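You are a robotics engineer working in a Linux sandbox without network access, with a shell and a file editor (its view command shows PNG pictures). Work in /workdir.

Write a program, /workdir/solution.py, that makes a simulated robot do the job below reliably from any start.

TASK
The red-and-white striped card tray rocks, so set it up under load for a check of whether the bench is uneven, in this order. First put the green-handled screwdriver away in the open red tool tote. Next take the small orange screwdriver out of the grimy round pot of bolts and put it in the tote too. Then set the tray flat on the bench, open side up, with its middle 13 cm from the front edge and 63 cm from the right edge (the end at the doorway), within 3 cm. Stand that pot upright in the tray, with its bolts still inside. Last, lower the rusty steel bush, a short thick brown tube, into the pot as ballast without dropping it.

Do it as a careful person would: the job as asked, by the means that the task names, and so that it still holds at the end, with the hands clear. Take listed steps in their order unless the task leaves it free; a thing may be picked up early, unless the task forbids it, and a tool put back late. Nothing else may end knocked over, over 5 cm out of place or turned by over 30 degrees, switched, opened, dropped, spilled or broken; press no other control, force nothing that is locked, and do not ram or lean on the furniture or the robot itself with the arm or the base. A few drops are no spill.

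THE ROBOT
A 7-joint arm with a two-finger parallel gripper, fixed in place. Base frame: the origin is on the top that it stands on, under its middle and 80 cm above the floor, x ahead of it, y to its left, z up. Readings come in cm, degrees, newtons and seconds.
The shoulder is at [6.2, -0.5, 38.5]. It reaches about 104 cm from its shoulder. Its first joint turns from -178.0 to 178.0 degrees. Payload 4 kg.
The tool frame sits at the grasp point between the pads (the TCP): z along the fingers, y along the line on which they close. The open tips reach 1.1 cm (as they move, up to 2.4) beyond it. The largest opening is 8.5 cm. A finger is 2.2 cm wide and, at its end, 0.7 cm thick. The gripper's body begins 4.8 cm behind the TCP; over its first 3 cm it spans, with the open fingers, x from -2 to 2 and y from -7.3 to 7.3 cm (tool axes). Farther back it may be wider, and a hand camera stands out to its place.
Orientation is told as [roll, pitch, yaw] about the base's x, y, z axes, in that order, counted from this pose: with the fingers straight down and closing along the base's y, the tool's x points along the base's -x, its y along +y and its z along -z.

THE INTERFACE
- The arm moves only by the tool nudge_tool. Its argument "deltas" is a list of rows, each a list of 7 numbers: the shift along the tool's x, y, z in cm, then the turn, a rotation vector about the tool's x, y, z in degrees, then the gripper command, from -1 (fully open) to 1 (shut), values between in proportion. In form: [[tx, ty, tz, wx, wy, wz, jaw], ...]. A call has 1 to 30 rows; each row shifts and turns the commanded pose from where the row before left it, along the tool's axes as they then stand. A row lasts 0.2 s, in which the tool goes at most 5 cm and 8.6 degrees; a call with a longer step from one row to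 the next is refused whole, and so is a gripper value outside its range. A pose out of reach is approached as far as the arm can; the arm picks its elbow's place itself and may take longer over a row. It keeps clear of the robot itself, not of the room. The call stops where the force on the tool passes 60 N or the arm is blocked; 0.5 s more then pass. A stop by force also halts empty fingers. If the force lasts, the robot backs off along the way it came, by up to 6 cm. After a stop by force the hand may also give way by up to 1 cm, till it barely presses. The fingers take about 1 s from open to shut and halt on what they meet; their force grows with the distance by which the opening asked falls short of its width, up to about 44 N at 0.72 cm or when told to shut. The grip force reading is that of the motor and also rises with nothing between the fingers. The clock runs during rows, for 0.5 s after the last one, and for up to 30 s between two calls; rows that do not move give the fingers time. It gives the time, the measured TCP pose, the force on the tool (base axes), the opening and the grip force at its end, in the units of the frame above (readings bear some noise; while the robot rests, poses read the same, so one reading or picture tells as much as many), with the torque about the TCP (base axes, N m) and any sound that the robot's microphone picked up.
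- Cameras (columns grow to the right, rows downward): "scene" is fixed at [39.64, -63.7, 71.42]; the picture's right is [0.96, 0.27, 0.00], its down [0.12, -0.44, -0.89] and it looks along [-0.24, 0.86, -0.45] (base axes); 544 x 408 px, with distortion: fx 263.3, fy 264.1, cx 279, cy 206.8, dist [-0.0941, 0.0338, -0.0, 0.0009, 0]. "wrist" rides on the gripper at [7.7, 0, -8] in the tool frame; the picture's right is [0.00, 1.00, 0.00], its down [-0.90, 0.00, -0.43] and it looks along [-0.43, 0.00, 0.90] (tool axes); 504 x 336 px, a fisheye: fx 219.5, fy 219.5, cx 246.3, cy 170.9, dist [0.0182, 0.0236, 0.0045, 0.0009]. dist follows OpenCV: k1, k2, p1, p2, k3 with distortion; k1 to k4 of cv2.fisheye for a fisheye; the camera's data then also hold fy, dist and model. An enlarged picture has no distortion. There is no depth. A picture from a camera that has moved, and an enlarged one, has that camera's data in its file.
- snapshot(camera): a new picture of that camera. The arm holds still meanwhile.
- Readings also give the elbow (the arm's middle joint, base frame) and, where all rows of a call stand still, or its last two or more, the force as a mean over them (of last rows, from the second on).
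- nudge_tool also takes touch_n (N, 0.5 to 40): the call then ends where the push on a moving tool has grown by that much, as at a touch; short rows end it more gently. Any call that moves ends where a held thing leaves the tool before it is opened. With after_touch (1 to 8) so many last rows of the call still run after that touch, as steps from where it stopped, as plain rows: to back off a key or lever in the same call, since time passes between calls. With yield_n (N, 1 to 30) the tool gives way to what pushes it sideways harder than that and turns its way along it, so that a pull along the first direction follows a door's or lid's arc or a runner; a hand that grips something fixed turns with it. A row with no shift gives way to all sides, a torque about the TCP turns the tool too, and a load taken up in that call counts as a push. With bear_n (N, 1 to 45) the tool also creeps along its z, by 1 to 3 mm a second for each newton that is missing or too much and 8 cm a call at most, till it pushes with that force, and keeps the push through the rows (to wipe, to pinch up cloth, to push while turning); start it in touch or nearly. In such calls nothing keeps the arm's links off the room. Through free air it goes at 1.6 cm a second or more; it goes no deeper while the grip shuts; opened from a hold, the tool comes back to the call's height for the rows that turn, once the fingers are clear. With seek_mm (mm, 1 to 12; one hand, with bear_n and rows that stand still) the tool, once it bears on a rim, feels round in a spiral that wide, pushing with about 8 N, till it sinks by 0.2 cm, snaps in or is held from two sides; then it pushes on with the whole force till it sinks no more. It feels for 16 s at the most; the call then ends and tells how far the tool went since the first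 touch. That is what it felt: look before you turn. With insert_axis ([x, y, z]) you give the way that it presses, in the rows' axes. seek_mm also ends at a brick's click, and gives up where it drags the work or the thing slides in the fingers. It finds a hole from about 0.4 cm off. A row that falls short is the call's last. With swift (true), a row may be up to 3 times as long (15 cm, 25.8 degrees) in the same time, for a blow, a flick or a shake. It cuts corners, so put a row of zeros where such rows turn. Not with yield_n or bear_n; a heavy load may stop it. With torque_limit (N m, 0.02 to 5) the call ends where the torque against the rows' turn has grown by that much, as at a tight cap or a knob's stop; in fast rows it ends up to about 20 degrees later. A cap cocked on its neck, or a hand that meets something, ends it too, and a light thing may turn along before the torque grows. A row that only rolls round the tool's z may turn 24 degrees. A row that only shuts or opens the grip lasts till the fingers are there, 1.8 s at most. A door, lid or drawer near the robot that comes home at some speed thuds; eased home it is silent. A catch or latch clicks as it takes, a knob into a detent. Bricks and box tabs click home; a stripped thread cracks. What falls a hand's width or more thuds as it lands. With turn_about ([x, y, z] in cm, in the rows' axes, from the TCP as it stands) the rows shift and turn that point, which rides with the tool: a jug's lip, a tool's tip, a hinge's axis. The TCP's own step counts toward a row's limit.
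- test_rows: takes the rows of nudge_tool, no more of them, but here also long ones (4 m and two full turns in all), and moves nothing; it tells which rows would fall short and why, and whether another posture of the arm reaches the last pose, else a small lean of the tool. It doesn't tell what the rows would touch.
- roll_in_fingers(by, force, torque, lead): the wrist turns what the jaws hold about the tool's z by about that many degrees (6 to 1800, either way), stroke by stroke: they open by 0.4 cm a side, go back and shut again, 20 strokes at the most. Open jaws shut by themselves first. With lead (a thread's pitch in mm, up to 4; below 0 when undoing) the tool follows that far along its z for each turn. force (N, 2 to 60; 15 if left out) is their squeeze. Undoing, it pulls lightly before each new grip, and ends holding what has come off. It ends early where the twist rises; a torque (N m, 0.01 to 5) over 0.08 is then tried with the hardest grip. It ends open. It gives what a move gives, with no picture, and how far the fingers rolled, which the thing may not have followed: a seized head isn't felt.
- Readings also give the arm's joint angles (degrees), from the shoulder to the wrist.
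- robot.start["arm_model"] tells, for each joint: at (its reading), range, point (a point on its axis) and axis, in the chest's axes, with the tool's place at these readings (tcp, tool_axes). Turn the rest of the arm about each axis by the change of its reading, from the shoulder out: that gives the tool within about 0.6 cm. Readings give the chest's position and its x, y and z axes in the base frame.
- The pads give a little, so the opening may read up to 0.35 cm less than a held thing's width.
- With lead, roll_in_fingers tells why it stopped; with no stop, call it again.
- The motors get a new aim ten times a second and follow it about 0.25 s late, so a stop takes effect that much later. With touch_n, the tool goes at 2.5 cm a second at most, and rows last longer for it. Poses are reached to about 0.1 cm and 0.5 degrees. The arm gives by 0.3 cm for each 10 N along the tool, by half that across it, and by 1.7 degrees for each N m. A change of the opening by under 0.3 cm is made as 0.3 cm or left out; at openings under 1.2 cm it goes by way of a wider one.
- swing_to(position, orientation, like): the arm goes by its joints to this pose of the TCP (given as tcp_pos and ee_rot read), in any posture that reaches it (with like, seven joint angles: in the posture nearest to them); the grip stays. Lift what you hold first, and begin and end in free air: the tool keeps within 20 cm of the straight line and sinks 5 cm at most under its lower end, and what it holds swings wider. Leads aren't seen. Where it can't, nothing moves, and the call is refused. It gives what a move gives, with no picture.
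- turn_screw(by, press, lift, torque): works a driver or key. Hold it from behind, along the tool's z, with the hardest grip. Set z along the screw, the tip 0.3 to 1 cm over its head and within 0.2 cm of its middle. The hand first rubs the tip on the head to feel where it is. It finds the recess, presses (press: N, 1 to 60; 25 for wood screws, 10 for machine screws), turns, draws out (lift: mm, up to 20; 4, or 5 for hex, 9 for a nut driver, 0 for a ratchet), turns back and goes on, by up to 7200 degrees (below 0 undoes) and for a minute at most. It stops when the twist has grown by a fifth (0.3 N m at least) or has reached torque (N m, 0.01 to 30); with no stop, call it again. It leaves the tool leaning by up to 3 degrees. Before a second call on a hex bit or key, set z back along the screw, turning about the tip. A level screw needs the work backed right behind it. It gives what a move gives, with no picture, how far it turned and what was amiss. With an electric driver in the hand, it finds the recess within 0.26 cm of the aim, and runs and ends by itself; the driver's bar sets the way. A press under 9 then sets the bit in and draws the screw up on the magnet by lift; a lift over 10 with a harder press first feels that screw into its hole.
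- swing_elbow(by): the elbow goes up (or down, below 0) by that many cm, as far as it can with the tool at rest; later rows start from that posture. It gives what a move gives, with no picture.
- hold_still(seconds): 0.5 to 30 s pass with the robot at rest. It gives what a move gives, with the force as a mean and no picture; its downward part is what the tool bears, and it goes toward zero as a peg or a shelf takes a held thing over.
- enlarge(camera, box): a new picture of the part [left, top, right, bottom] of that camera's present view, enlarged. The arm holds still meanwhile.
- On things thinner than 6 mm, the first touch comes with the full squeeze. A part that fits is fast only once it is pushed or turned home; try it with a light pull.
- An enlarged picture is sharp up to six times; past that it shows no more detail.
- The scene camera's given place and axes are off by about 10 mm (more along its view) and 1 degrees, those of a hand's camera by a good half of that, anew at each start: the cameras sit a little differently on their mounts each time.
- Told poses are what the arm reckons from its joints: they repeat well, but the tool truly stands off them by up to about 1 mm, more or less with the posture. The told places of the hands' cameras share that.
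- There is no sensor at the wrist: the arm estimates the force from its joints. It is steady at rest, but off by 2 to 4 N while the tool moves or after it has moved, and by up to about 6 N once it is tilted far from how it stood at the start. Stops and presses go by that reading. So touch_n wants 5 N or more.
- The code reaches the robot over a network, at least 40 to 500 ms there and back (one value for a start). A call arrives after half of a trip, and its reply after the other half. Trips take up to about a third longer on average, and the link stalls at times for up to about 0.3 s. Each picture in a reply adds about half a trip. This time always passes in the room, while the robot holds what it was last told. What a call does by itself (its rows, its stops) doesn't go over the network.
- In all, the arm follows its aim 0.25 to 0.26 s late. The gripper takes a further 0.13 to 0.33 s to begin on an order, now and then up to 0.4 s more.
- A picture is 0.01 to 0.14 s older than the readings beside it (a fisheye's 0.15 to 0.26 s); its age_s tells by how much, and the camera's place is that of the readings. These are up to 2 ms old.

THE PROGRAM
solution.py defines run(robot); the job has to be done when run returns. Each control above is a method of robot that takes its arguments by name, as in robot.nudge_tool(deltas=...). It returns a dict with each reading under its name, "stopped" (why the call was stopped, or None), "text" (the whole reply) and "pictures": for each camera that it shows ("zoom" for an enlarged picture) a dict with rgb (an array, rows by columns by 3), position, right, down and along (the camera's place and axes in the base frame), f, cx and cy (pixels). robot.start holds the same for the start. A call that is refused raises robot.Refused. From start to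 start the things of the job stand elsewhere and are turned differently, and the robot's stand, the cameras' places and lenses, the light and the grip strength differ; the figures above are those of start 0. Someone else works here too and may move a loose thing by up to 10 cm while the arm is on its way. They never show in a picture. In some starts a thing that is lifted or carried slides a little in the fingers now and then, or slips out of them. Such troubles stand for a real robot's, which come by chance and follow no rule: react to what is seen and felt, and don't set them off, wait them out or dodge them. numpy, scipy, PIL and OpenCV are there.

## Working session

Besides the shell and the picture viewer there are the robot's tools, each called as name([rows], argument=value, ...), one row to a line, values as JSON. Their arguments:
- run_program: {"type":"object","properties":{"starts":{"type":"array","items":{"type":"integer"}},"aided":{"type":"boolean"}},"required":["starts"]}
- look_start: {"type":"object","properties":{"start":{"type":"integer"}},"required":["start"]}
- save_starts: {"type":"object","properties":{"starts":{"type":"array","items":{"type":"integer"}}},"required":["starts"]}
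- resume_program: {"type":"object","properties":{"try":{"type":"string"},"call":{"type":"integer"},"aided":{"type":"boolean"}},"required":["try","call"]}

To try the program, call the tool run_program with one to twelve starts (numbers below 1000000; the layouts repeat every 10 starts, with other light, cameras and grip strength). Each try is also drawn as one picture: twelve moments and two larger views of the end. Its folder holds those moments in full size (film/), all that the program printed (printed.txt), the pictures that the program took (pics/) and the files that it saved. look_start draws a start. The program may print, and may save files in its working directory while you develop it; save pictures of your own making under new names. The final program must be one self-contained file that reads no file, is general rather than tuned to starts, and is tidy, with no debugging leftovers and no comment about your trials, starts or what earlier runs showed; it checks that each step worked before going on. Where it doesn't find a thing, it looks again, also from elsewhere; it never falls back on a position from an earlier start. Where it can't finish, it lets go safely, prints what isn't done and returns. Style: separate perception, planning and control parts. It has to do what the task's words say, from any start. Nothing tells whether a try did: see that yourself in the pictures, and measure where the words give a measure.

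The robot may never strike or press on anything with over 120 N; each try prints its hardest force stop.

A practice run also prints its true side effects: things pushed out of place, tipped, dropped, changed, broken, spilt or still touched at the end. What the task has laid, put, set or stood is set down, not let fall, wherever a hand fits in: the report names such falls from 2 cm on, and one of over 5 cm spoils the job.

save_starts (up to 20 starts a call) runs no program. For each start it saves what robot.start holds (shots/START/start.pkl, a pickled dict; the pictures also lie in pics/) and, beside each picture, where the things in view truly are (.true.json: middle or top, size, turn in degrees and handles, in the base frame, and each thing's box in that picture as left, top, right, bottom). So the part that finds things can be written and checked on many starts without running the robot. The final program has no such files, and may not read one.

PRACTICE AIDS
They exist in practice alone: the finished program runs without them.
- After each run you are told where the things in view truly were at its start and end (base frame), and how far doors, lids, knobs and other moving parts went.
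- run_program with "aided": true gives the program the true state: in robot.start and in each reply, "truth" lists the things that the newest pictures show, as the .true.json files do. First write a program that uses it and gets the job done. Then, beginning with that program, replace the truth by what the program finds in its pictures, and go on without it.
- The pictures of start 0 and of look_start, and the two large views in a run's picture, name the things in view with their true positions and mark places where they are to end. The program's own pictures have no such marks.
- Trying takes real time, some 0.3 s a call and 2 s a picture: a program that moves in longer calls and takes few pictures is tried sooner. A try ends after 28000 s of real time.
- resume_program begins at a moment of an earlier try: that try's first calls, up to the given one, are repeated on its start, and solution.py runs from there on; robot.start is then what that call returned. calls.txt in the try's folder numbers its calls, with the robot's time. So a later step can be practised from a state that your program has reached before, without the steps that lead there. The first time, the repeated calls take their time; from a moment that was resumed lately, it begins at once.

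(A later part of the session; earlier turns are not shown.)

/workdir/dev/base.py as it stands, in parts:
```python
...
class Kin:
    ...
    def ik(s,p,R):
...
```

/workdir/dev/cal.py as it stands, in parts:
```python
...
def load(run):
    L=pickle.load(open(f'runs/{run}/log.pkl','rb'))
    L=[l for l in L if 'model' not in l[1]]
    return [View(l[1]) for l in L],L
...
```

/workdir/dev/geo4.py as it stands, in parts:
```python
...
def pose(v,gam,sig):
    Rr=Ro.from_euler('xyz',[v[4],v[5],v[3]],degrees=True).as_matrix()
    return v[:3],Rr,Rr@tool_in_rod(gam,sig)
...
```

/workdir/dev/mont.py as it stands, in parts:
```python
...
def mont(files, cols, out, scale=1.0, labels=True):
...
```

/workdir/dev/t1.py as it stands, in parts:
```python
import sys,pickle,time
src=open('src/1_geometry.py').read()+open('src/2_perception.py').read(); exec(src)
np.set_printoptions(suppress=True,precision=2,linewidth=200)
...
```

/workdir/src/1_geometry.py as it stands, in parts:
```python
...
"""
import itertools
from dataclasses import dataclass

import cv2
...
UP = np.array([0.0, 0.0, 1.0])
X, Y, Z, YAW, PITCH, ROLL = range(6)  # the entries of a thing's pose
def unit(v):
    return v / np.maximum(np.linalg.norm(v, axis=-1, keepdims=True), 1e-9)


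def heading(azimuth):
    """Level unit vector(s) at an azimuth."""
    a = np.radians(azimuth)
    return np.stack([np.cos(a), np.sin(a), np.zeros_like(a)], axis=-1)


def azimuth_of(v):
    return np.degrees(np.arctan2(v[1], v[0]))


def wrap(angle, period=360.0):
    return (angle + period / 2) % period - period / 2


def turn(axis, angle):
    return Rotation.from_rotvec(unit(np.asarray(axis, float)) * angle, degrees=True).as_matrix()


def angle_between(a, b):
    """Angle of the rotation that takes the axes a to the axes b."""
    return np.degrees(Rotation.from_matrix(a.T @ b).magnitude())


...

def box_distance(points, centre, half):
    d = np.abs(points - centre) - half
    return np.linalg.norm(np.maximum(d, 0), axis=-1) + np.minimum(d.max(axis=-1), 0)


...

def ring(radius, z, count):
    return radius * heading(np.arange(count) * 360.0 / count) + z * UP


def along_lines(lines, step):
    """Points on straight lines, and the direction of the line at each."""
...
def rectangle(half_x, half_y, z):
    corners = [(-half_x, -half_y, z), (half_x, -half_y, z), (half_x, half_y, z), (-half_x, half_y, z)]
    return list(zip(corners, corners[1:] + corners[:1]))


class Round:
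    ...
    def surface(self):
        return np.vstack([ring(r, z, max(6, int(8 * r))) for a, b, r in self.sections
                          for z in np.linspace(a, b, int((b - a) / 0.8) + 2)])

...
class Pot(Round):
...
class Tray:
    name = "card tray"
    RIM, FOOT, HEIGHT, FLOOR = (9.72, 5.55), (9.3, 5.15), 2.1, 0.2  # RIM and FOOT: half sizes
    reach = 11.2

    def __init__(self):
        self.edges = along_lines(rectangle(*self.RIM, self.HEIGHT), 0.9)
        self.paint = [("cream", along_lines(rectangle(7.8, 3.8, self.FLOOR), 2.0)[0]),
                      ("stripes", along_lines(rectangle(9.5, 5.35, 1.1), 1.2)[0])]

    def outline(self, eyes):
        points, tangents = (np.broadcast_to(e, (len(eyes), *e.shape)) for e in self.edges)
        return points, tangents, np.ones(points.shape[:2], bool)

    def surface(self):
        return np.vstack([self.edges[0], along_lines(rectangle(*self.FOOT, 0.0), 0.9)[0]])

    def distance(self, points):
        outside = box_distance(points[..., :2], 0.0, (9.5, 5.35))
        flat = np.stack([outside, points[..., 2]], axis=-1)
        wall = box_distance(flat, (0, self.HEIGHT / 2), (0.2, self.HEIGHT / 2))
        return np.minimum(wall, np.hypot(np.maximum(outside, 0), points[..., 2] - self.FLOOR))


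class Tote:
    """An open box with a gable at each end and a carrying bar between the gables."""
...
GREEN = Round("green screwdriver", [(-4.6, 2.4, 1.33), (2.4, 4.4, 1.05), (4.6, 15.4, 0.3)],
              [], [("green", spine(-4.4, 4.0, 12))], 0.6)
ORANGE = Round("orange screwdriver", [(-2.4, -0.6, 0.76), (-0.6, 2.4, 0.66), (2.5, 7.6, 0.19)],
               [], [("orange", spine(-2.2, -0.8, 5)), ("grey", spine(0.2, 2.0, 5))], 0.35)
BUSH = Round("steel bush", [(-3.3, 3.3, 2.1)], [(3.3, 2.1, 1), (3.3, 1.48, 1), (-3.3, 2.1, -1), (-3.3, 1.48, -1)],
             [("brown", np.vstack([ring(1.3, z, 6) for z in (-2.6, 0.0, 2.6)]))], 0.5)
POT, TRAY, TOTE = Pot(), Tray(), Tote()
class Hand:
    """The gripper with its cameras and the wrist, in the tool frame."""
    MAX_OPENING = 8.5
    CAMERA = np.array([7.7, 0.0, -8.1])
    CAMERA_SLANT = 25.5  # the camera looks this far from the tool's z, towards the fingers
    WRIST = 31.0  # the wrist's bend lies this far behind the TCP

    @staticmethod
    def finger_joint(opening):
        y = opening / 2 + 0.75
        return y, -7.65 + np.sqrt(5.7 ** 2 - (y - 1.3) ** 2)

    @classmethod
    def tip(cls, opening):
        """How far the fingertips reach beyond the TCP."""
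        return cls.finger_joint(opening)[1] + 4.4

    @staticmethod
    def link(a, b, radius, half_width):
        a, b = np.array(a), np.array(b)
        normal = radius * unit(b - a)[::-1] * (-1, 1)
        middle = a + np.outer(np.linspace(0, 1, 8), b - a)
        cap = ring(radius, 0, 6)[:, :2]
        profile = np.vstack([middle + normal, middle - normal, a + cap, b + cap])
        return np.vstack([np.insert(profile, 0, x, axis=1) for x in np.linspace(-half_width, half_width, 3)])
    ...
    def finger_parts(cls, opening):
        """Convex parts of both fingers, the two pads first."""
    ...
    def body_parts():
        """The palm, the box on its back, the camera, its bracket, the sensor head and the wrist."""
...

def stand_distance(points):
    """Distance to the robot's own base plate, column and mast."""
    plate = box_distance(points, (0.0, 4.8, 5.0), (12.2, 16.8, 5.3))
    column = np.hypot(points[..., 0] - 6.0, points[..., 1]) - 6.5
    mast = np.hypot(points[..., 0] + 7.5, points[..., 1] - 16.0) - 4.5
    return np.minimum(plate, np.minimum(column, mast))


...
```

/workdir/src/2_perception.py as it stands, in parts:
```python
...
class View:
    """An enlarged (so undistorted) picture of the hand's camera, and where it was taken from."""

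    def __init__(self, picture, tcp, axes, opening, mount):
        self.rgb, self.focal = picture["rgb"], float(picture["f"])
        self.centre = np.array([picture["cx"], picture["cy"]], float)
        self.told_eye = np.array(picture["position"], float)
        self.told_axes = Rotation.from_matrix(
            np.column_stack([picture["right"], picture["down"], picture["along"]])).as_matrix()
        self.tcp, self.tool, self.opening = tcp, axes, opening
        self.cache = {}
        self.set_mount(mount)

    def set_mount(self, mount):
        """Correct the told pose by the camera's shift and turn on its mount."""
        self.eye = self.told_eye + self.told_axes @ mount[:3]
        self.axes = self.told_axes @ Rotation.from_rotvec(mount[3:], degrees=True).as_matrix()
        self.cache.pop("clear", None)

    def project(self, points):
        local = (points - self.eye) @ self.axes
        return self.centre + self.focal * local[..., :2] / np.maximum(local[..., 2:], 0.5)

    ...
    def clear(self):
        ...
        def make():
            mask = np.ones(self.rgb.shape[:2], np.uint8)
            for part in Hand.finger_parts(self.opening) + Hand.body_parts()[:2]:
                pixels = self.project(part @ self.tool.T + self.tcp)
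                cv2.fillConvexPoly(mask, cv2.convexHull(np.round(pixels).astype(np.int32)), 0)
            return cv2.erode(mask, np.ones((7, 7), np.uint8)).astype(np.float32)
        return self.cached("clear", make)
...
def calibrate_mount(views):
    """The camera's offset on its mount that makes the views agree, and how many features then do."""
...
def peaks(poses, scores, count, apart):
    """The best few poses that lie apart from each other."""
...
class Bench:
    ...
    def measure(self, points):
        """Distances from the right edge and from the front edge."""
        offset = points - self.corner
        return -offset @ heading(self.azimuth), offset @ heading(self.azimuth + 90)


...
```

```bash
cd /workdir; python3 - <<'EOF'
s=open('src/1_geometry.py').read()
s=s.replace('''import itertools
from dataclasses import dataclass
''','''import functools
import itertools
from dataclasses import dataclass
''')
a=s.index('def angle_between'); b=s.index('def box_distance')
s=s[:a]+'''def aligning(a, b):
    """The smallest rotation that takes the direction a to the direction b."""
    return turn(np.cross(a, b), np.degrees(np.arccos(np.clip(unit(a) @ unit(b), -1, 1))))


def axes_of(pose):
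    """Rotation matrix of a pose (x, y, z, yaw, pitch, roll), or of a stack of poses."""
    return Rotation.from_euler("ZYX", np.asarray(pose)[..., 3:], degrees=True).as_matrix()


def tilt_of(pose):
    return np.degrees(np.arccos(np.clip(axes_of(pose)[2, 2], -1, 1)))


def to_local(pose, points):
    return (points - pose[:3]) @ axes_of(pose)


def to_base(pose, points):
    return np.asarray(points, float) @ axes_of(pose).T + pose[:3]


def frame(position, axes):
    """A pose as a 4x4 matrix, the form in which the tool's poses are kept; also for stacks."""
    result = np.zeros((*np.shape(position)[:-1], 4, 4))
    result[..., :3, :3], result[..., :3, 3], result[..., 3, 3] = axes, position, 1.0
    return result


def frame_of(pose):
    return frame(pose[:3], axes_of(pose))


def pose_of(matrix):
    """The pose of a frame. Only round things lean far, so these are told by their z axis alone."""
    if matrix[2, 2] > 0.8:
        return np.r_[matrix[:3, 3], Rotation.from_matrix(matrix[:3, :3]).as_euler("ZYX", degrees=True)]
    return np.r_[matrix[:3, 3], azimuth_of(matrix[:3, 2]), np.degrees(np.arccos(max(matrix[2, 2], -1))), 0.0]


def shifted(frames, by):
    return frame(frames[..., :3, 3] + by, frames[..., :3, :3])


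def backed_off(tool, distance):
    return shifted(tool, -distance * tool[:3, 2])


def carried(frames, points):
    """Where points that ride with a frame, or with each of a stack of frames, are."""
    return points @ frames[..., :3, :3].swapaxes(-1, -2) + frames[..., None, :3, 3]


def separation(a, b):
    """The distance and the angle between two frames."""
    angle = Rotation.from_matrix(a[:3, :3].T @ b[:3, :3]).magnitude()
    return np.linalg.norm(b[:3, 3] - a[:3, 3]), np.degrees(angle)


def between(a, b, fractions):
    """Frames on the straight way from one frame to another."""
    fractions = np.asarray(fractions, float)[:, None]
    swing = Rotation.from_matrix(a[:3, :3].T @ b[:3, :3]).as_rotvec()
    return frame(a[:3, 3] + fractions * (b - a)[:3, 3], a[:3, :3] @ Rotation.from_rotvec(fractions * swing).as_matrix())


def sampled(path, count):
    """A path's waypoints, with so many steps from each to the next."""
    legs = [between(a, b, np.arange(count) / count) for a, b in zip(path, path[1:])]
    return np.concatenate(legs + [path[-1][None]])


def fingers_down(camera_side):
    """The tool's axes with the fingers straight down and the camera at an azimuth."""
    return np.column_stack([heading(camera_side), heading(camera_side - 90.0), -UP])


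'''+s[b:]
a=s.index('def stand_distance')
s=s[:a]+'''class Blocks:
    """Fixed surroundings, as boxes given by their lowest and their highest corner."""

    def __init__(self, *boxes):
        self.boxes = np.array(boxes, float)

    def distance(self, points):
        return np.min([box_distance(points, (low + high) / 2, (high - low) / 2) for low, high in self.boxes], axis=0)


# The robot's base plate, column and mast.
STAND = Blocks([(-12.2, -12, -1), (12.2, 21.6, 10.3)], [(-12, -7, 0), (13, 20.5, 60)])
# Behind the bench's clear front strip lie flat things, then tall ones; from the front right corner.
FLAT_CLUTTER = Blocks([(-300, 25, -1), (0, 90, 3.5)])
TALL_CLUTTER = Blocks([(-300, 37, -1), (0, 90, 20)])


class Kinematics:
    """The arm as two links and a ball wrist, with the elbow up and in the plane of the arm."""
    RESERVE = np.array([5, 5, 0, 2, 15, 5, 22])  # degrees that each joint keeps from its stops

    def __init__(self, start):
        model = start["arm_model"]
        points = np.array(model["point"])
        self.range = np.array(model["range"])
        self.shoulder = np.r_[points[0, :2], points[1, 2]] + start["chest position"]
        self.upper, self.fore, self.hand = np.linalg.norm(np.diff([*points[1::2], model["tcp"]], axis=0), axis=1)

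    def joints(self, tools):
        """The joint angles for a tool pose, or for a stack of them, and the wrist's distance."""
        wrist = tools[..., :3, 3] - self.hand * tools[..., :3, 2] - self.shoulder
        far = np.linalg.norm(wrist, axis=-1)
        elbow = np.arccos(np.clip((far ** 2 - self.upper ** 2 - self.fore ** 2) / (2 * self.upper * self.fore), -1, 1))
        lift = np.arccos(wrist[..., 2] / far) - np.arctan2(self.fore * np.sin(elbow), self.upper + self.fore * np.cos(elbow))
        swing = np.arctan2(wrist[..., 1], wrist[..., 0])
        forearm = Rotation.from_euler("ZY", np.stack([swing, lift + elbow], axis=-1)).as_matrix()
        rest = forearm.swapaxes(-1, -2) @ tools[..., :3, :3]
        angles = [swing, lift, 0 * far, elbow, -np.arctan2(rest[..., 1, 2], rest[..., 0, 2]),
                  np.arccos(np.clip(rest[..., 2, 2], -1, 1)), np.arctan2(rest[..., 2, 1], rest[..., 2, 0])]
        return np.degrees(np.stack(angles, axis=-1)), far

    def comfort(self, tools):
        """About how many degrees the tightest joint has to spare; below 0, the pose is to be avoided."""
        joints, far = self.joints(tools)
        spare = np.minimum(joints - self.range[:, 0], self.range[:, 1] - joints) - self.RESERVE
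        stretch = 5 * (self.upper + self.fore - 3.0 - far)
        return np.minimum(spare.min(axis=-1), np.minimum(stretch, joints[..., 5] - 8.0))
'''
s=s.replace('''    CAMERA_SLANT = 25.5  # the camera looks this far from the tool's z, towards the fingers
    WRIST = 31.0  # the wrist's bend lies this far behind the TCP
''','''    SIGHT = unit(np.array([-0.21, 0.0, 1.0]))  # a line of sight that passes well clear of the fingers
''')
s=s.replace('''    @classmethod
    def points(cls, opening):
        return np.vstack(cls.finger_parts(opening) + cls.body_parts())
''','''    @classmethod
    @functools.cache
    def points(cls, opening):
        return thinned(np.vstack(cls.finger_parts(opening) + cls.body_parts()), 0.5)
''')
s=s.replace('''def ring(radius''','''def thinned(points, cell):
    """One of the points from each cell of a grid."""
    return points[np.unique(np.round(points / cell), axis=0, return_index=True)[1]]


def ring(radius''')
open('src/1_geometry.py','w').write(s)
EOF
cat > dev/t2.py <<'EOF'
import pickle,sys
exec(open('src/1_geometry.py').read())
sys.path.insert(0,'dev'); import base
st=pickle.load(open('shots/0/start.pkl','rb'))
K=Kinematics(st); k=base.Kin(st)
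print(K.upper,K.fore,K.hand,K.shoulder,len(Hand.points(3.0)))
rng=np.random.default_rng(0)
for i in range(6):
    R=turn(heading(rng.uniform(0,360)),rng.uniform(0,35))@fingers_down(rng.uniform(0,360)); p=np.array([rng.uniform(30,70),rng.uniform(-10,40),rng.uniform(5,30)])
    print(k.ik(p,R)[0],K.joints(frame(p,R))[0],K.comfort(frame(p,R)))
EOF
python3 dev/t2.py
```

```text
42.08096719420788 31.441310405261422 30.95001292406838 [ 5.99  0.   38.48] 1256
[ 58.31  21.04   0.   107.06  11.57  53.95 -50.54] [ 58.5   21.04   0.   107.07  11.55  53.97 -50.73] 35.92906811936351
[ 37.71  74.65   0.    47.25  29.46  61.23 142.87] [ 37.83  74.64   0.    47.29  29.44  61.26 142.75] 10.24524741598097
[  46.84   34.76    0.    103.81    0.27   40.26 -144.37] [  47.01   34.75    0.    103.82    0.26   40.26 -144.53] 8.466142076725589
[ 35.25  33.08   0.   102.98  -5.14  58.19 -21.8 ] [ 35.42  33.08   0.   102.97  -5.19  58.19 -21.94] 40.03441277829276
[ 26.78  57.78   0.    49.9   13.89  69.39 -32.35] [ 26.89  57.8    0.    49.86  13.88  69.45 -32.46] 18.502642404600564
[22.25 46.34  0.   95.43 19.35 29.83 10.27] [22.4  46.33  0.   95.45 19.38 29.85 10.08] 21.852030644363573
```

```bash
cd /workdir; cat > src/3_planning.py <<'EOF'
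# =====================================================================================
# PLANNING: poses in, tool poses and paths out
# =====================================================================================

class Setback(Exception):
    """Something went wrong that a fresh look and another attempt may mend."""


@dataclass
class Grasp:
    tool: np.ndarray
    width: float  # of what comes between the pads
    opening: float  # on the way in and out
    cost: float


def rod_grasps(pose, width, slants):
    """Grasps across a round thing that lies or leans, with the fingers slanted towards its tip."""
    way = axes_of(pose)[:, 2]
    down = unit(way * way[2] - UP)
    for slant, roll, bite in itertools.product(slants, (0, -12, 12, -25, 25), (1.2, 1.0, 0.8, 0.6, 0.4, 0.2)):
        below = turn(way, roll) @ down
        axes = turn(np.cross(below, way), slant) @ np.column_stack([-way, np.cross(way, below), below])
        cost = abs(slant - slants[0]) / 8 + abs(roll) / 12 + 2 * (1.2 - bite)
        yield Grasp(backed_off(frame(pose[:3], axes), Hand.tip(width) - bite), width, width + 1.8, cost)


def wall_grasps(pose, point, outward, flare, width, cost):
    """Both ways to pinch a wall, with the fingertips at a point; all is in the thing's own frame."""
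    for side in (-90, 90):
        axes = turn(heading(outward + 90), flare) @ fingers_down(outward + side)
        yield Grasp(frame_of(pose) @ backed_off(frame(point, axes), Hand.tip(width)), width, 2.4, cost)


def tray_grasps(pose):
    tips = 0.6
    half = np.array(Tray.FOOT) + tips * np.tan(np.radians(Tray.FLARE))
    for outward, along in itertools.product((0, 90, 180, 270), (0.0, -2.5, 2.5)):
        point = heading(outward) * np.r_[half, 0] + along * heading(outward + 90) + tips * UP
        cost = abs(along) / 2 + (3.0 if outward % 180 == 0 else 0.0)
        yield from wall_grasps(pose, point, outward, Tray.FLARE, 0.0, cost)


def pot_grasps(pose):
    for outward in np.arange(0.0, 360.0, 15.0):
        yield from wall_grasps(pose, Pot.RADIUS * heading(outward) + (Pot.HEIGHT - 3.0) * UP, outward, 0.0, 0.0, 0.0)


def bush_grasps(pose):
    width = 2 * BUSH.sections[0][2]
    if tilt_of(pose) > 45:
        for end in (pose, pose + 180 * np.eye(6)[YAW]):
            yield from rod_grasps(end, width, (0,))
        return
    for side in np.arange(0.0, 360.0, 15.0):
        tips = frame_of(pose) @ frame(0.5 * UP, fingers_down(side))
        yield Grasp(backed_off(tips, Hand.tip(width)), width, width + 2.2, 0.0)


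def grasps_of(shape, pose):
    if shape in (GREEN, ORANGE):
        return list(rod_grasps(pose, 2 * shape.sections[0][2], (32, 26, 20, 14)))
    return list({TRAY: tray_grasps, POT: pot_grasps, BUSH: bush_grasps}[shape](pose))


def resting(shape, tool, in_hand, spot):
    """The tool's pose, turned as little as can be, at which a held thing rests level on a spot."""
    axis = (tool @ in_hand)[:3, 2]
    level = UP if axis[2] > 0.7 else unit(axis * (1, 1, 0))
    tool = frame(np.zeros(3), aligning(axis, level) @ tool[:3, :3])
    thing = tool @ in_hand
    underside = carried(thing, shape.surface())[:, 2].min()
    return shifted(tool, spot - np.r_[thing[:2, 3], underside])


class World:
    """What is known of the room."""

    def __init__(self):
        self.bench = None
        self.poses = {STAND: np.zeros(6)}

    def set_bench(self, bench):
        self.bench = bench
        self.poses[FLAT_CLUTTER] = self.poses[TALL_CLUTTER] = np.r_[bench.corner, bench.azimuth, 0, 0]

    def gap(self, frames, points, ignore=()):
        """For each frame, how near the points that ride with it come to anything on the bench."""
        points = carried(frames, points)
        gaps = np.full(points.shape[:-2], 10.0)
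        for shape, pose in self.poses.items():
            if shape not in ignore:
                gaps = np.minimum(gaps, shape.distance(to_local(pose, points)).min(axis=-1))
        return gaps


class Planner:
    APPROACH = 9.0  # a grasp is approached along the fingers from this far

    # The tool on its way into the tote, past the carrying bar: position and rotation vector in the tote's frame.
    TOTE_ENTRY = np.array([[-9.5, -8.6, 17.0, 0, 0, 0], [-4.9, -7.9, 13, 0, 0, 0], [-6.9, -3.9, 8.5, 0, 0, 0], [-5.9, -4.2, 2.6, 0, 0, 0]])

    def __init__(self, kinematics, world):
        self.kinematics, self.world = kinematics, world

    # ---- the empty hand

    def route(self, start, goal):
        """Waypoints that take the empty hand to a pose, over whatever is in the way."""
        joints = self.kinematics.joints(np.array([start, goal]))[0]
        middle = between(start, goal, [0.5])[0]
        if abs(self.kinematics.joints(middle)[0][6] - joints[:, 6].mean()) > 90:
            middle[:3, :3] = middle[:3, :3] @ turn(UP, 180)  # the short way round would cross the wrist's stop
        for height in (0, 18, 24, 30, 36):
            path = [start] + [shifted(f, max(height - f[2, 3], 0) * UP) for f in (start, middle, goal)] + [goal]
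            if self.world.gap(sampled(path[1:-1], 10)[1:-1], Hand.points(Hand.MAX_OPENING)).min() > 2.0:
                break
        return path[1:]

    def viewpoint(self, target, distance, slant, near):
        """A tool pose, turned much like the one called near, at which the camera looks down on a target.

        slant is the camera's offset from the target for each unit of height.
        """
        for inward, farther in itertools.product(np.arange(0.0, 1.5, 0.12), (0, 5, 10)):
            sight = -unit(UP + slant - inward * heading(azimuth_of(target)))
            axes = np.array([aligning(down @ Hand.SIGHT, sight) @ down for down in map(fingers_down, range(0, 360, 10))])
            tools = frame(target - (distance + farther) * sight - axes @ Hand.CAMERA, axes)
            tools = tools[self.kinematics.comfort(tools) > 3]
            for tool in sorted(tools, key=lambda t: separation(near, t)[1]):
                if self.world.gap(tool, Hand.points(Hand.MAX_OPENING)) > 3.0:
                    return tool
        raise Setback("there is no place to look from")

    def strain(self, tool, opening, ignore=()):
        """A cost for having the hand come to a pose along its fingers; infinite where it can't."""
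        line = between(tool, backed_off(tool, self.APPROACH), [0.0, 0.15, 0.3, 0.6, 1.0])
        comfort = self.kinematics.comfort(line).min()
        if comfort < -15 or carried(tool, Hand.points(opening))[:, 2].min() < 0.15:
            return np.inf
        gap = self.world.gap(line, Hand.points(opening), ignore).min()
        return np.inf if gap < 0.25 else 2 * max(1.5 - gap, 0) + max(10 - comfort, 0) / 5

    def grasp(self, shape, onward=lambda grasp: (0.0, None)):
        """The best grasp of a thing, and what goes with it: onward gives a further cost and its plan."""
        pose, best = self.world.poses[shape], (np.inf, None, None)
        ignore = (FLAT_CLUTTER,) if self.world.bench.measure(pose[:3])[1] > 22 else ()
        for grasp in sorted(grasps_of(shape, pose), key=lambda g: g.cost):
            cost = grasp.cost + self.strain(grasp.tool, grasp.opening, ignore) if grasp.cost < best[0] else np.inf
            if cost < best[0]:
                further, plan = onward(grasp)
                best = min(best, (cost + further, grasp, plan), key=lambda option: option[0])
        if best[1] is None:
            raise Setback(f"there is no room to grasp the {shape.name}")
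        return best[1:]

    # ---- moving a thing across the bench

    def transfer(self, shape, spot, turns, preference=lambda tool: 0.0):
        """A grasp, and the tool's pose at which the thing rests on a spot, turned by one of the turns."""
        def onward(grasp):
            in_hand = np.linalg.inv(grasp.tool) @ frame_of(self.world.poses[shape])
            best = (np.inf, None)
            for angle in turns:
                tool = resting(shape, frame(np.zeros(3), turn(UP, angle)) @ grasp.tool, in_hand, spot)
                cost = abs(angle) / 30 + preference(tool)
                if cost < best[0] and abs(np.diff(self.kinematics.joints(np.array([grasp.tool, tool]))[0][:, 6])) < 180:
                    cost += self.strain(tool, grasp.width + 1.5, (shape,))
                    best = min(best, (cost, tool), key=lambda option: option[0])
            return best
        return self.grasp(shape, onward)

    def carry(self, shape, in_hand, start, goal, room):
        """Waypoints that keep a held thing low, with so much room under it, and end above the goal."""
        line = between(start, goal, np.linspace(0, 1, 2 + int(separation(start, goal)[0] + separation(start, goal)[1] / 8)))
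        load, hand = carried(in_hand, shape.surface()), Hand.points(3.0)
        undersides = carried(line, load)[..., 2].min(axis=1)
        height, heights = max(room, undersides[0]), []
        for tool, underside in zip(line, undersides):
            while height < 30:
                lifted = shifted(tool, (height - underside) * UP)
                if (self.world.gap(shifted(lifted, (0.3 - room) * UP), load, (shape,)) > 0.3
                        and self.world.gap(lifted, hand, (shape,)) > 0.25):
                    break
                height += 0.3
            heights.append(height)
        heights = np.array(heights[2:] + heights[-1:] * 2)[:len(line)]  # rise a little early
        rises = np.flatnonzero(np.diff(heights))
        corners = [(0, heights[0])]
        if len(rises):
            corners += [(rises[0], heights[0]), (rises[0], heights[-1])]
        corners += [(i, heights[-1]) for i in np.linspace(corners[-1][0], len(line) - 1, 3).astype(int)[1:]]
        return [shifted(line[i], (h - undersides[i]) * UP) for i, h in corners]

    def tray_goal(self, target):
        """Where near the target the tray has the most room, and the things that are in its way there."""
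        start, square = self.world.poses[TRAY], self.world.bench.azimuth + 90
        square = start[YAW] + wrap(square - start[YAW], 180)
        movable = [shape for shape in (BUSH, POT) if shape in self.world.poses]

        def in_the_way(goal):
            sweep = [pose_of(f) for f in between(frame_of(start), frame_of(goal), np.linspace(0, 1, 12))]
            gaps = {s: [Tray.outside(to_local(p, to_base(self.world.poses[s], s.surface()))).min() for p in sweep]
                    for s in movable}
            return [s for s, gap in gaps.items() if min(gap) < min(1.0, gap[0] - 0.1) or gap[-1] < 1.4]

        offsets = [np.zeros(3)] + [r * heading(a) for r in (0.4, 0.8) for a in range(0, 360, 45)]
        goals = [np.r_[target + offset, square, 0, 0] for offset in offsets]
        return min(((goal, in_the_way(goal)) for goal in goals), key=lambda g: (POT in g[1], BUSH in g[1]))

    def parking_spots(self, shape, tray_goal):
        """Free spots on the front strip that the tray and the pot won't pass over, the nearest first."""
        world, radius = self.world, shape.sections[0][2] if tilt_of(self.world.poses[shape]) < 45 else shape.reach
        from_right, from_front = np.meshgrid(np.arange(5.0, 100.0), np.arange(radius + 2.5, 23.0 - radius))
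        spots = world.bench.point(from_right.ravel(), from_front.ravel())
        gaps = world.gap(frame(spots, np.eye(3)), np.outer([1.0, 2.0, 5.0], UP), (shape, FLAT_CLUTTER))
        for tray in between(frame_of(world.poses[TRAY]), frame_of(tray_goal), np.linspace(0, 1, 12)):
            gaps = np.minimum(gaps, Tray.outside(to_local(pose_of(tray), spots)))
        if shape is BUSH and POT in world.poses:
            way = np.linspace(world.poses[POT][:3], tray_goal[:3], 12)
            gaps = np.minimum(gaps, np.linalg.norm(spots[:, None] - way, axis=2).min(axis=1) - Pot.RADIUS)
        gaps -= radius
        costs = np.linalg.norm(spots - world.poses[shape][:3], axis=1) + 8 * np.maximum(3.5 - gaps, 0)
        return peaks(spots[gaps > 1.5], -costs[gaps > 1.5], 5, 3.0)

    # ---- the way into the tote

    def tote_path(self, shape, in_hand, opening, waypoints):
        """Bend a way into the tote till hand and screwdriver have room. Gives its cost, the room and the path."""
        tote = frame_of(self.world.poses[TOTE])
        inside = World()
        inside.poses = {s: p for s, p in self.world.poses.items() if s in (TOTE, GREEN, ORANGE) and s is not shape}
        hand, load = Hand.points(opening), carried(in_hand, shape.surface())
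        hand, load = thinned(hand[hand[:, 2] > -20], 0.9), thinned(load, 0.7)
        ends = carried(in_hand, np.outer([shape.sections[0][0], shape.sections[-1][1]], UP))

        def path_of(changes):
            changes = changes.reshape(-1, 6)
            path = tote @ waypoints @ frame(changes[:, :3], Rotation.from_rotvec(changes[:, 3:] / 10).as_matrix())
            return [shifted(path[0], 10 * UP), *path]

        def shortfall(tools, points, margin):
            points = carried(tools, points)
            gaps = np.min([s.distance(to_local(p, points)) for s, p in inside.poses.items()], axis=0)
            return np.sqrt((np.maximum(margin - gaps, 0) ** 4).sum(axis=1) + 1e-9)

        def residuals(changes):
            tools = sampled(path_of(changes), 6)
            hand_low, load_low = (carried(tools, points)[..., 2].min(axis=1) - Tote.FLOOR for points in (hand, load))
            across = to_local(self.world.poses[TOTE], tools[:, :3, 3])[:, 1]
            drops = carried(tools[-1], ends)[:, 2] - Tote.FLOOR - (shape.sections[0][2], shape.sections[-1][2])
            return np.concatenate([
                shortfall(tools, hand, 1.3), shortfall(tools, load, 0.9), 5 * np.maximum(0.3 - hand_low, 0),
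                5 * np.maximum(-load_low, 0), [5 * load_low[-1]], np.maximum(drops - 1.2, 0),
                np.maximum(np.abs(across) - Tote.WIDE + 1.0, 0), np.maximum(-self.kinematics.comfort(tools), 0) / 5,
                0.03 * changes])

        fit = least_squares(residuals, np.zeros(6 * len(waypoints)), max_nfev=25, ftol=0.01)
        path = path_of(fit.x)
        return fit.cost, inside.gap(sampled(path, 12), Hand.points(opening)).min(), path


EOF
python3 - <<'EOF'
s=open('/workdir/src/1_geometry.py').read()
s=s.replace('''    reach = 11.2

''','''    FLARE = 10.0  # the walls lean outwards
    reach = 11.2

''')
s=s.replace('''    def distance(self, points):
        outside = box_distance(points[..., :2], 0.0, (9.5, 5.35))
        flat = np.stack([outside, points[..., 2]], axis=-1)
''','''    @classmethod
    def outside(cls, points):
        """How far outside the rim points are, seen from above."""
        return box_distance(points[..., :2], 0.0, cls.RIM)

    def distance(self, points):
        outside = self.outside(points) + 0.2
        flat = np.stack([outside, points[..., 2]], axis=-1)
''')
open('/workdir/src/1_geometry.py','w').write(s)
EOF
cat > dev/t3.py <<'EOF'
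import pickle,sys,time
exec(''.join(open(f'src/{n}.py').read() for n in ('1_geometry','2_perception','3_planning')))
np.set_printoptions(suppress=True,precision=1,linewidth=200)
st=pickle.load(open('shots/0/start.pkl','rb'))
K=Kinematics(st); W=World(); P=Planner(K,W)
W.poses[TOTE]=np.array([95,0,0,0,0,0.])
def tool(v,gam=32):
    Rr=Rotation.from_euler('xyz',[v[4],v[5],v[3]],degrees=True).as_matrix()
    R=Rr@turn((0,1,0),-gam)@np.diag([-1.,1,-1])
    return backed_off(frame(np.array(v[:3],float),R),1.2)
pose=np.array([40,0,2.2,90,90,0.])
g=list(rod_grasps(pose,2.66,(32,)))[1]
ih=np.linalg.inv(g.tool)@frame_of(pose); print(ih.round(2))
rng=np.random.default_rng(int(sys.argv[1]))
res=[]
for t in range(8):
    base=np.array([(-6,-8,18,35,-12,25),(-4.9,-7.9,13,35,-4,10),(-6.9,-3.9,8.5,53.7,-24.9,-10),(-5.9,-4.2,2.6,59.7,-25,7.5)],float)
    if t: base+=rng.normal(size=base.shape)*[1.5,1,1,8,6,8]
    wp=np.array([tool(v) for v in base])
    t0=time.time()
    for rep in range(3):
        c,gap,path=P.tote_path(GREEN,ih,3.6,wp)
        wp=np.linalg.inv(frame_of(W.poses[TOTE]))@np.array(path[1:])
    res.append((c,gap,wp,path)); print(t,round(c,2),round(gap,2),round(time.time()-t0,1),K.comfort(sampled(path,4)).min().round(1))
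res.sort(key=lambda r:r[0])
for c,gap,wp,path in res[:2]:
    print(c,gap)
    for f in wp:
        r=f@ih; w=r[:3,2]
        print(f[:3,3],Rotation.from_matrix(f[:3,:3]).as_euler('ZYX',degrees=True),'rod az',azimuth_of(w).round(),'dip',np.degrees(np.arcsin(-w[2])).round(),'lean',np.degrees(np.arccos(-f[2,2])).round())
    print(K.joints(np.array(path))[0])
    S=sampled(path,6); print(W.gap(S,Hand.points(3.6)),W.gap(S,carried(ih,GREEN.surface())),carried(S[-1]@ih,np.outer([-4.6,15.4],UP)),sep='\n')
EOF
python3 dev/t3.py 0
```

```text
[[ 0.5  0.  -0.8  0. ]
 [ 0.   1.  -0.   0. ]
 [ 0.8  0.   0.5  1.4]
 [ 0.   0.   0.   1. ]]
0 0.26 0.89 1.4 -0.0
1 1.51 0.88 1.6 -0.0
2 0.25 0.86 1.4 -0.0
3 1.13 0.91 1.3 -0.0
4 1.85 0.68 1.3 -0.1
5 0.24 0.86 2.6 -0.0
6 1.34 0.91 1.7 -0.4
7 6.2 0.48 1.8 -1.9
0.24324879859684198 0.8556554365112761
[-6.9 -8.4 17.1] [-146.3   17.3 -158.2] rod az 22.0 dip 13.0 lean 28.0
[-5.8 -8.  14.4] [-152.5   21.3 -166.1] rod az 20.0 dip 10.0 lean 25.0
[-10.8  -5.1  13.5] [-119.5   38.9 -170.8] rod az 56.0 dip -7.0 lean 40.0
[-5.5 -4.6  3.9] [-106.    21.3 -155. ] rod az 61.0 dip 8.0 lean 32.0
[[  -3.    62.7    0.    33.2    9.    57.8 -149.6]
 [  -3.    67.5    0.    41.2   10.7   45.3 -152.4]
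 [  -5.2   72.7    0.    33.2    0.9   48.9 -150.3]
 [ -16.7   70.8    0.    47.8  -46.8   51.3  -78.9]
 [  -9.    80.6    0.    38.4  -28.1   35.7  -82.4]]
[9.2 7.8 6.6 5.6 5.  3.7 2.7 2.5 2.3 2.1 1.9 1.7 1.6 1.5 1.5 1.5 1.6 1.7 1.6 1.2 1.6 1.5 1.  0.9 0.9]
[5.6 4.2 2.9 2.  1.8 2.5 3.6 3.9 4.2 4.2 3.9 3.5 3.2 3.2 3.  2.6 2.3 2.1 1.7 1.1 0.7 0.7 0.7 0.6 0.6]
[[88.  -8.3  3.4]
 [97.6  9.   0.6]]
0.252277961017186 0.8632207522329441
[-4.3 -8.7 16.1] [-139.    19.1 -154.3] rod az 28.0 dip 10.0 lean 32.0
[-7. -7. 15.] [-143.4   21.6 -169.9] rod az 31.0 dip 10.0 lean 24.0
[-7.6 -5.  11. ] [-111.6   37.7 -156.3] rod az 56.0 dip -8.0 lean 44.0
[-4.8 -4.6  3.9] [-105.4   21.1 -154.4] rod az 61.0 dip 8.0 lean 33.0
[[  -3.8   64.4    0.    33.2    7.3   51.4 -142.6]
 [  -3.8   69.8    0.    39.8    9.    39.6 -145. ]
 [  -7.6   72.     0.    33.2   -9.2   52.6 -133.5]
 [ -14.6   71.6    0.    53.9  -58.    36.7  -62.4]
 [  -8.9   81.7    0.    35.9  -27.2   36.5  -83.1]]
[8.5 7.3 6.2 5.5 4.3 3.3 2.4 2.3 2.2 2.1 1.9 1.7 1.6 1.3 1.2 1.2 1.3 1.7 2.3 2.2 1.6 1.  1.  0.9 0.9]
[4.9 3.4 1.9 0.9 0.8 1.9 3.3 3.4 3.4 3.5 3.5 3.6 3.6 3.3 2.5 1.7 1.1 0.8 0.8 0.7 0.7 0.7 0.7 0.6 0.5]
[[88.8 -8.3  3.4]
 [98.3  9.   0.6]]
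```

```bash
cd /workdir; python3 - <<'EOF'
s=open('src/3_planning.py').read()
a=s.index("    # The tool on its way into the tote"); b=s.index("    def __init__(self, kinematics")
s=s[:a]+'''    # Tool poses, in the tote's frame, that thread the hand in between a wall and the carrying bar.
    TOTE_ENTRY = np.array([(-5.0, -8.6, 17.5, -142, 19, -156), (-6.5, -7.4, 14.7, -145, 21, -168),
                           (-8.5, -5.0, 11.8, -114, 38, -160), (-5.0, -4.6, 3.9, -105, 21, -155)])

'''+s[b:]
s=s.rstrip()+'''

    def tote_entry(self, shape, in_hand, opening, start):
        """The way into the tote, by the side that the screwdriver is turned to if there is room."""
        tote, options = frame_of(self.world.poses[TOTE]), []
        for side, along in itertools.product((1, -1), (0.0, -3.0, -6.0, 3.0)):
            poses = self.TOTE_ENTRY * (1, side, 1, side, 1, side) + along * np.eye(6)[X]
            waypoints = frame(poses[:, :3], axes_of(poses))
            rod = carried(in_hand, shape.surface())
            crowding = max(2.5 - self.world.gap(tote @ waypoints[-1], rod, (TOTE, shape)), 0)
            options.append((separation(start, tote @ waypoints[0])[1] / 30 + abs(along) / 10 + crowding, waypoints))
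        plans = []
        for _, waypoints in sorted(options, key=lambda option: option[0]):
            plans.append(self.tote_path(shape, in_hand, opening, waypoints))
            if plans[-1][0] < 1.0:
                break
        plans = [plan for plan in plans if plan[0] < 6.0 and plan[1] > 0.45]
        if not plans:
            raise Setback(f"the {shape.name} won't go into the tote as it is held")
        return min(plans, key=lambda plan: plan[0])[2]


'''
open('src/3_planning.py','w').write(s)
EOF
cat > src/4_control.py <<'EOF'
# =====================================================================================
# CONTROL: the only part that talks to the robot
# =====================================================================================

class Arm:
    LEVEL = np.diag([-1.0, 1.0, -1.0])  # the tool's axes at a told orientation of zero
    BRISK, STEADY, SLOW, CREEP = 4.5, 2.2, 0.5, 0.15  # paces, in cm for each row

    def __init__(self, robot):
        self.robot, self.reply, self.jaw = robot, robot.start, -1.0

    @property
    def tool(self):
        axes = Rotation.from_euler("xyz", self.reply["ee_rot"], degrees=True).as_matrix() @ self.LEVEL
        return frame(np.array(self.reply["tcp_pos"], float), axes)

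    @property
    def opening(self):
        return max(float(self.reply["gripper_width"]), 0.0)

    def rows(self, path, pace):
        """Rows that follow a path; at the faster paces they ease out of each waypoint and into the next."""
        frames, eased = [self.tool], pace > self.SLOW
        for waypoint in path:
            distance, angle = separation(frames[-1], waypoint)
            steps = max(distance / pace, angle / min(8.0, 4.5 * pace))
            if steps > 0.01:
                fractions = np.linspace(0, 1, 1 + int(np.ceil(steps * (1.5 if eased else 1.0))))[1:]
                frames.extend(between(frames[-1], waypoint, fractions ** 2 * (3 - 2 * fractions) if eased else fractions))
        steps = [np.linalg.inv(a) @ b for a, b in zip(frames, frames[1:])]
        return [[*map(float, step[:3, 3]), *map(float, Rotation.from_matrix(step[:3, :3]).as_rotvec(degrees=True)), self.jaw]
                for step in steps]

    def feel_along(self, path, pace, touch=None):
        """Follow a path till it ends or the robot stops; tells whether it was followed to its end."""
        rows, options = self.rows(path, pace), {"touch_n": touch} if touch else {}
        for first in range(0, len(rows), 30):
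            self.reply = self.robot.nudge_tool(deltas=rows[first:first + 30], **options)
            if self.reply["stopped"]:
                return False
        distance, angle = separation(self.tool, path[-1])
        return distance < 0.6 and angle < 3.0

    def follow(self, path, pace, touch=None):
        if not self.feel_along(path, pace, touch):
            raise Setback(f"the arm stopped on its way ({self.reply['stopped'] or 'out of reach'})")

    def swing(self, tool, joints):
        """Go by the joints, in free air, to a pose in the posture nearest to the given one."""
        told = Rotation.from_matrix(tool[:3, :3] @ self.LEVEL).as_euler("xyz", degrees=True)
        self.reply = self.robot.swing_to(position=tool[:3, 3].tolist(), orientation=told.tolist(), like=joints.tolist())

    def raise_elbow(self):
        """Bring the elbow back up where it has drifted to a side."""
        if abs(self.reply["joint angles"][2]) > 25:
            try:
                self.reply = self.robot.swing_elbow(by=20.0)
            except self.robot.Refused:
                pass

    def set_opening(self, opening):
        self.jaw = float(np.clip(1 - 2 * opening / Hand.MAX_OPENING, -1, 1))
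        self.reply = self.robot.nudge_tool(deltas=[[0.0] * 6 + [self.jaw]] * 2)

    def settle(self):
        self.reply = self.robot.hold_still(seconds=0.5)


class Camera:
    """The hand's camera."""

    def __init__(self, arm):
        self.arm, self.mount = arm, np.zeros(6)
        lens = arm.reply["pictures"]["wrist"]
        self.focal, self.centre, self.size = lens["f"], np.array([lens["cx"], lens["cy"]]), np.array(lens["rgb"].shape[1::-1])
        told = frame(np.array(lens["position"]), np.column_stack([lens["right"], lens["down"], lens["along"]]))
        self.on_tool = np.linalg.inv(arm.tool) @ told

    def box_round(self, points):
        """The square of the fisheye picture that holds these points, as far as they are in it."""
        local = carried(np.linalg.inv(self.arm.tool @ self.on_tool), points)
        off_axis = np.arctan2(np.hypot(local[:, 0], local[:, 1]), local[:, 2])
        pixels = np.clip(self.centre + self.focal * np.minimum(off_axis, 0.9)[:, None] * unit(local[:, :2]), 0, self.size)
        half = np.clip(np.ptp(pixels, axis=0).max() / 2 + 6, 42, self.size.min() / 2)
        middle = np.clip((pixels.min(axis=0) + pixels.max(axis=0)) / 2, half, self.size - half)
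        return [int(v) for v in (*(middle - half), *(middle + half))]

    def shoot(self, points):
        """A view of some points from where the hand is."""
        self.arm.settle()
        picture = self.arm.robot.enlarge(camera="wrist", box=self.box_round(points))["pictures"]["zoom"]
        return View(picture, self.arm.tool, self.arm.opening, self.mount)


EOF
python3 - <<'EOF'
s=open('/workdir/src/2_perception.py').read()
s=s.replace("def __init__(self, picture, tcp, axes, opening, mount):","def __init__(self, picture, tool, opening, mount):")
s=s.replace('''        self.tcp, self.tool, self.opening = tcp, axes, opening
''','''        self.screens = [carried(tool, part) for part in Hand.finger_parts(opening) + Hand.body_parts()[:2]]
''')
s=s.replace('''    def project(self, points):''','''    def hide_behind(self, points):
        """Leave out the part of the picture that a convex thing hides."""
        self.screens.append(points)
        self.cache.pop("clear", None)

    def project(self, points):''')
s=s.replace('''            for part in Hand.finger_parts(self.opening) + Hand.body_parts()[:2]:
                pixels = self.project(part @ self.tool.T + self.tcp)
                cv2.fillConvexPoly(mask, cv2.convexHull(np.round(pixels).astype(np.int32)), 0)
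''','''            for screen in self.screens:
                cv2.fillConvexPoly(mask, cv2.convexHull(np.round(self.project(screen)).astype(np.int32)), 0)
''')
open('/workdir/src/2_perception.py','w').write(s)
EOF
cat > dev/t4.py <<'EOF'
import sys,pickle,time
exec(''.join(open(f'src/{n}.py').read() for n in ('1_geometry','2_perception')))
sys.path.insert(0,'dev'); from mont import mont
np.set_printoptions(suppress=True,precision=2,linewidth=200)
ims=[]
for st in sys.argv[1:]:
    L=[l for l in pickle.load(open(f'runs/005_start{st}/log.pkl','rb')) if 'model' not in l[1]]
    T={t['name']:t for l in L for t in l[2] if 'centre' in t}
    V=[View(l[1],frame(*l[0]),8.5,np.zeros(6)) for l in L]
    m,n=calibrate_mount(V[:6])
    for v in V: v.set_mount(m)
    t=T['striped card tray']; pose=np.r_[t['centre'][:2],0,t['yaw'],0,0]
    for v in V[10:12]:
        im=cv2.resize(v.rgb[...,::-1],None,fx=2,fy=2,interpolation=cv2.INTER_CUBIC)
        for hx,hy,z,c in((9.72,5.55,2.1,(0,255,0)),(9.3,5.15,0.2,(255,0,0))):
            for p in v.project(to_base(pose,along_lines(rectangle(hx,hy,z),0.9)[0])): cv2.circle(im,tuple(np.round(p*2+.5).astype(int)),1,c,-1)
        ims.append(im)
mont(ims,2,'view/a.png',0.9)
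EOF
python3 dev/t4.py 0 5
```

```text
(no output)
```

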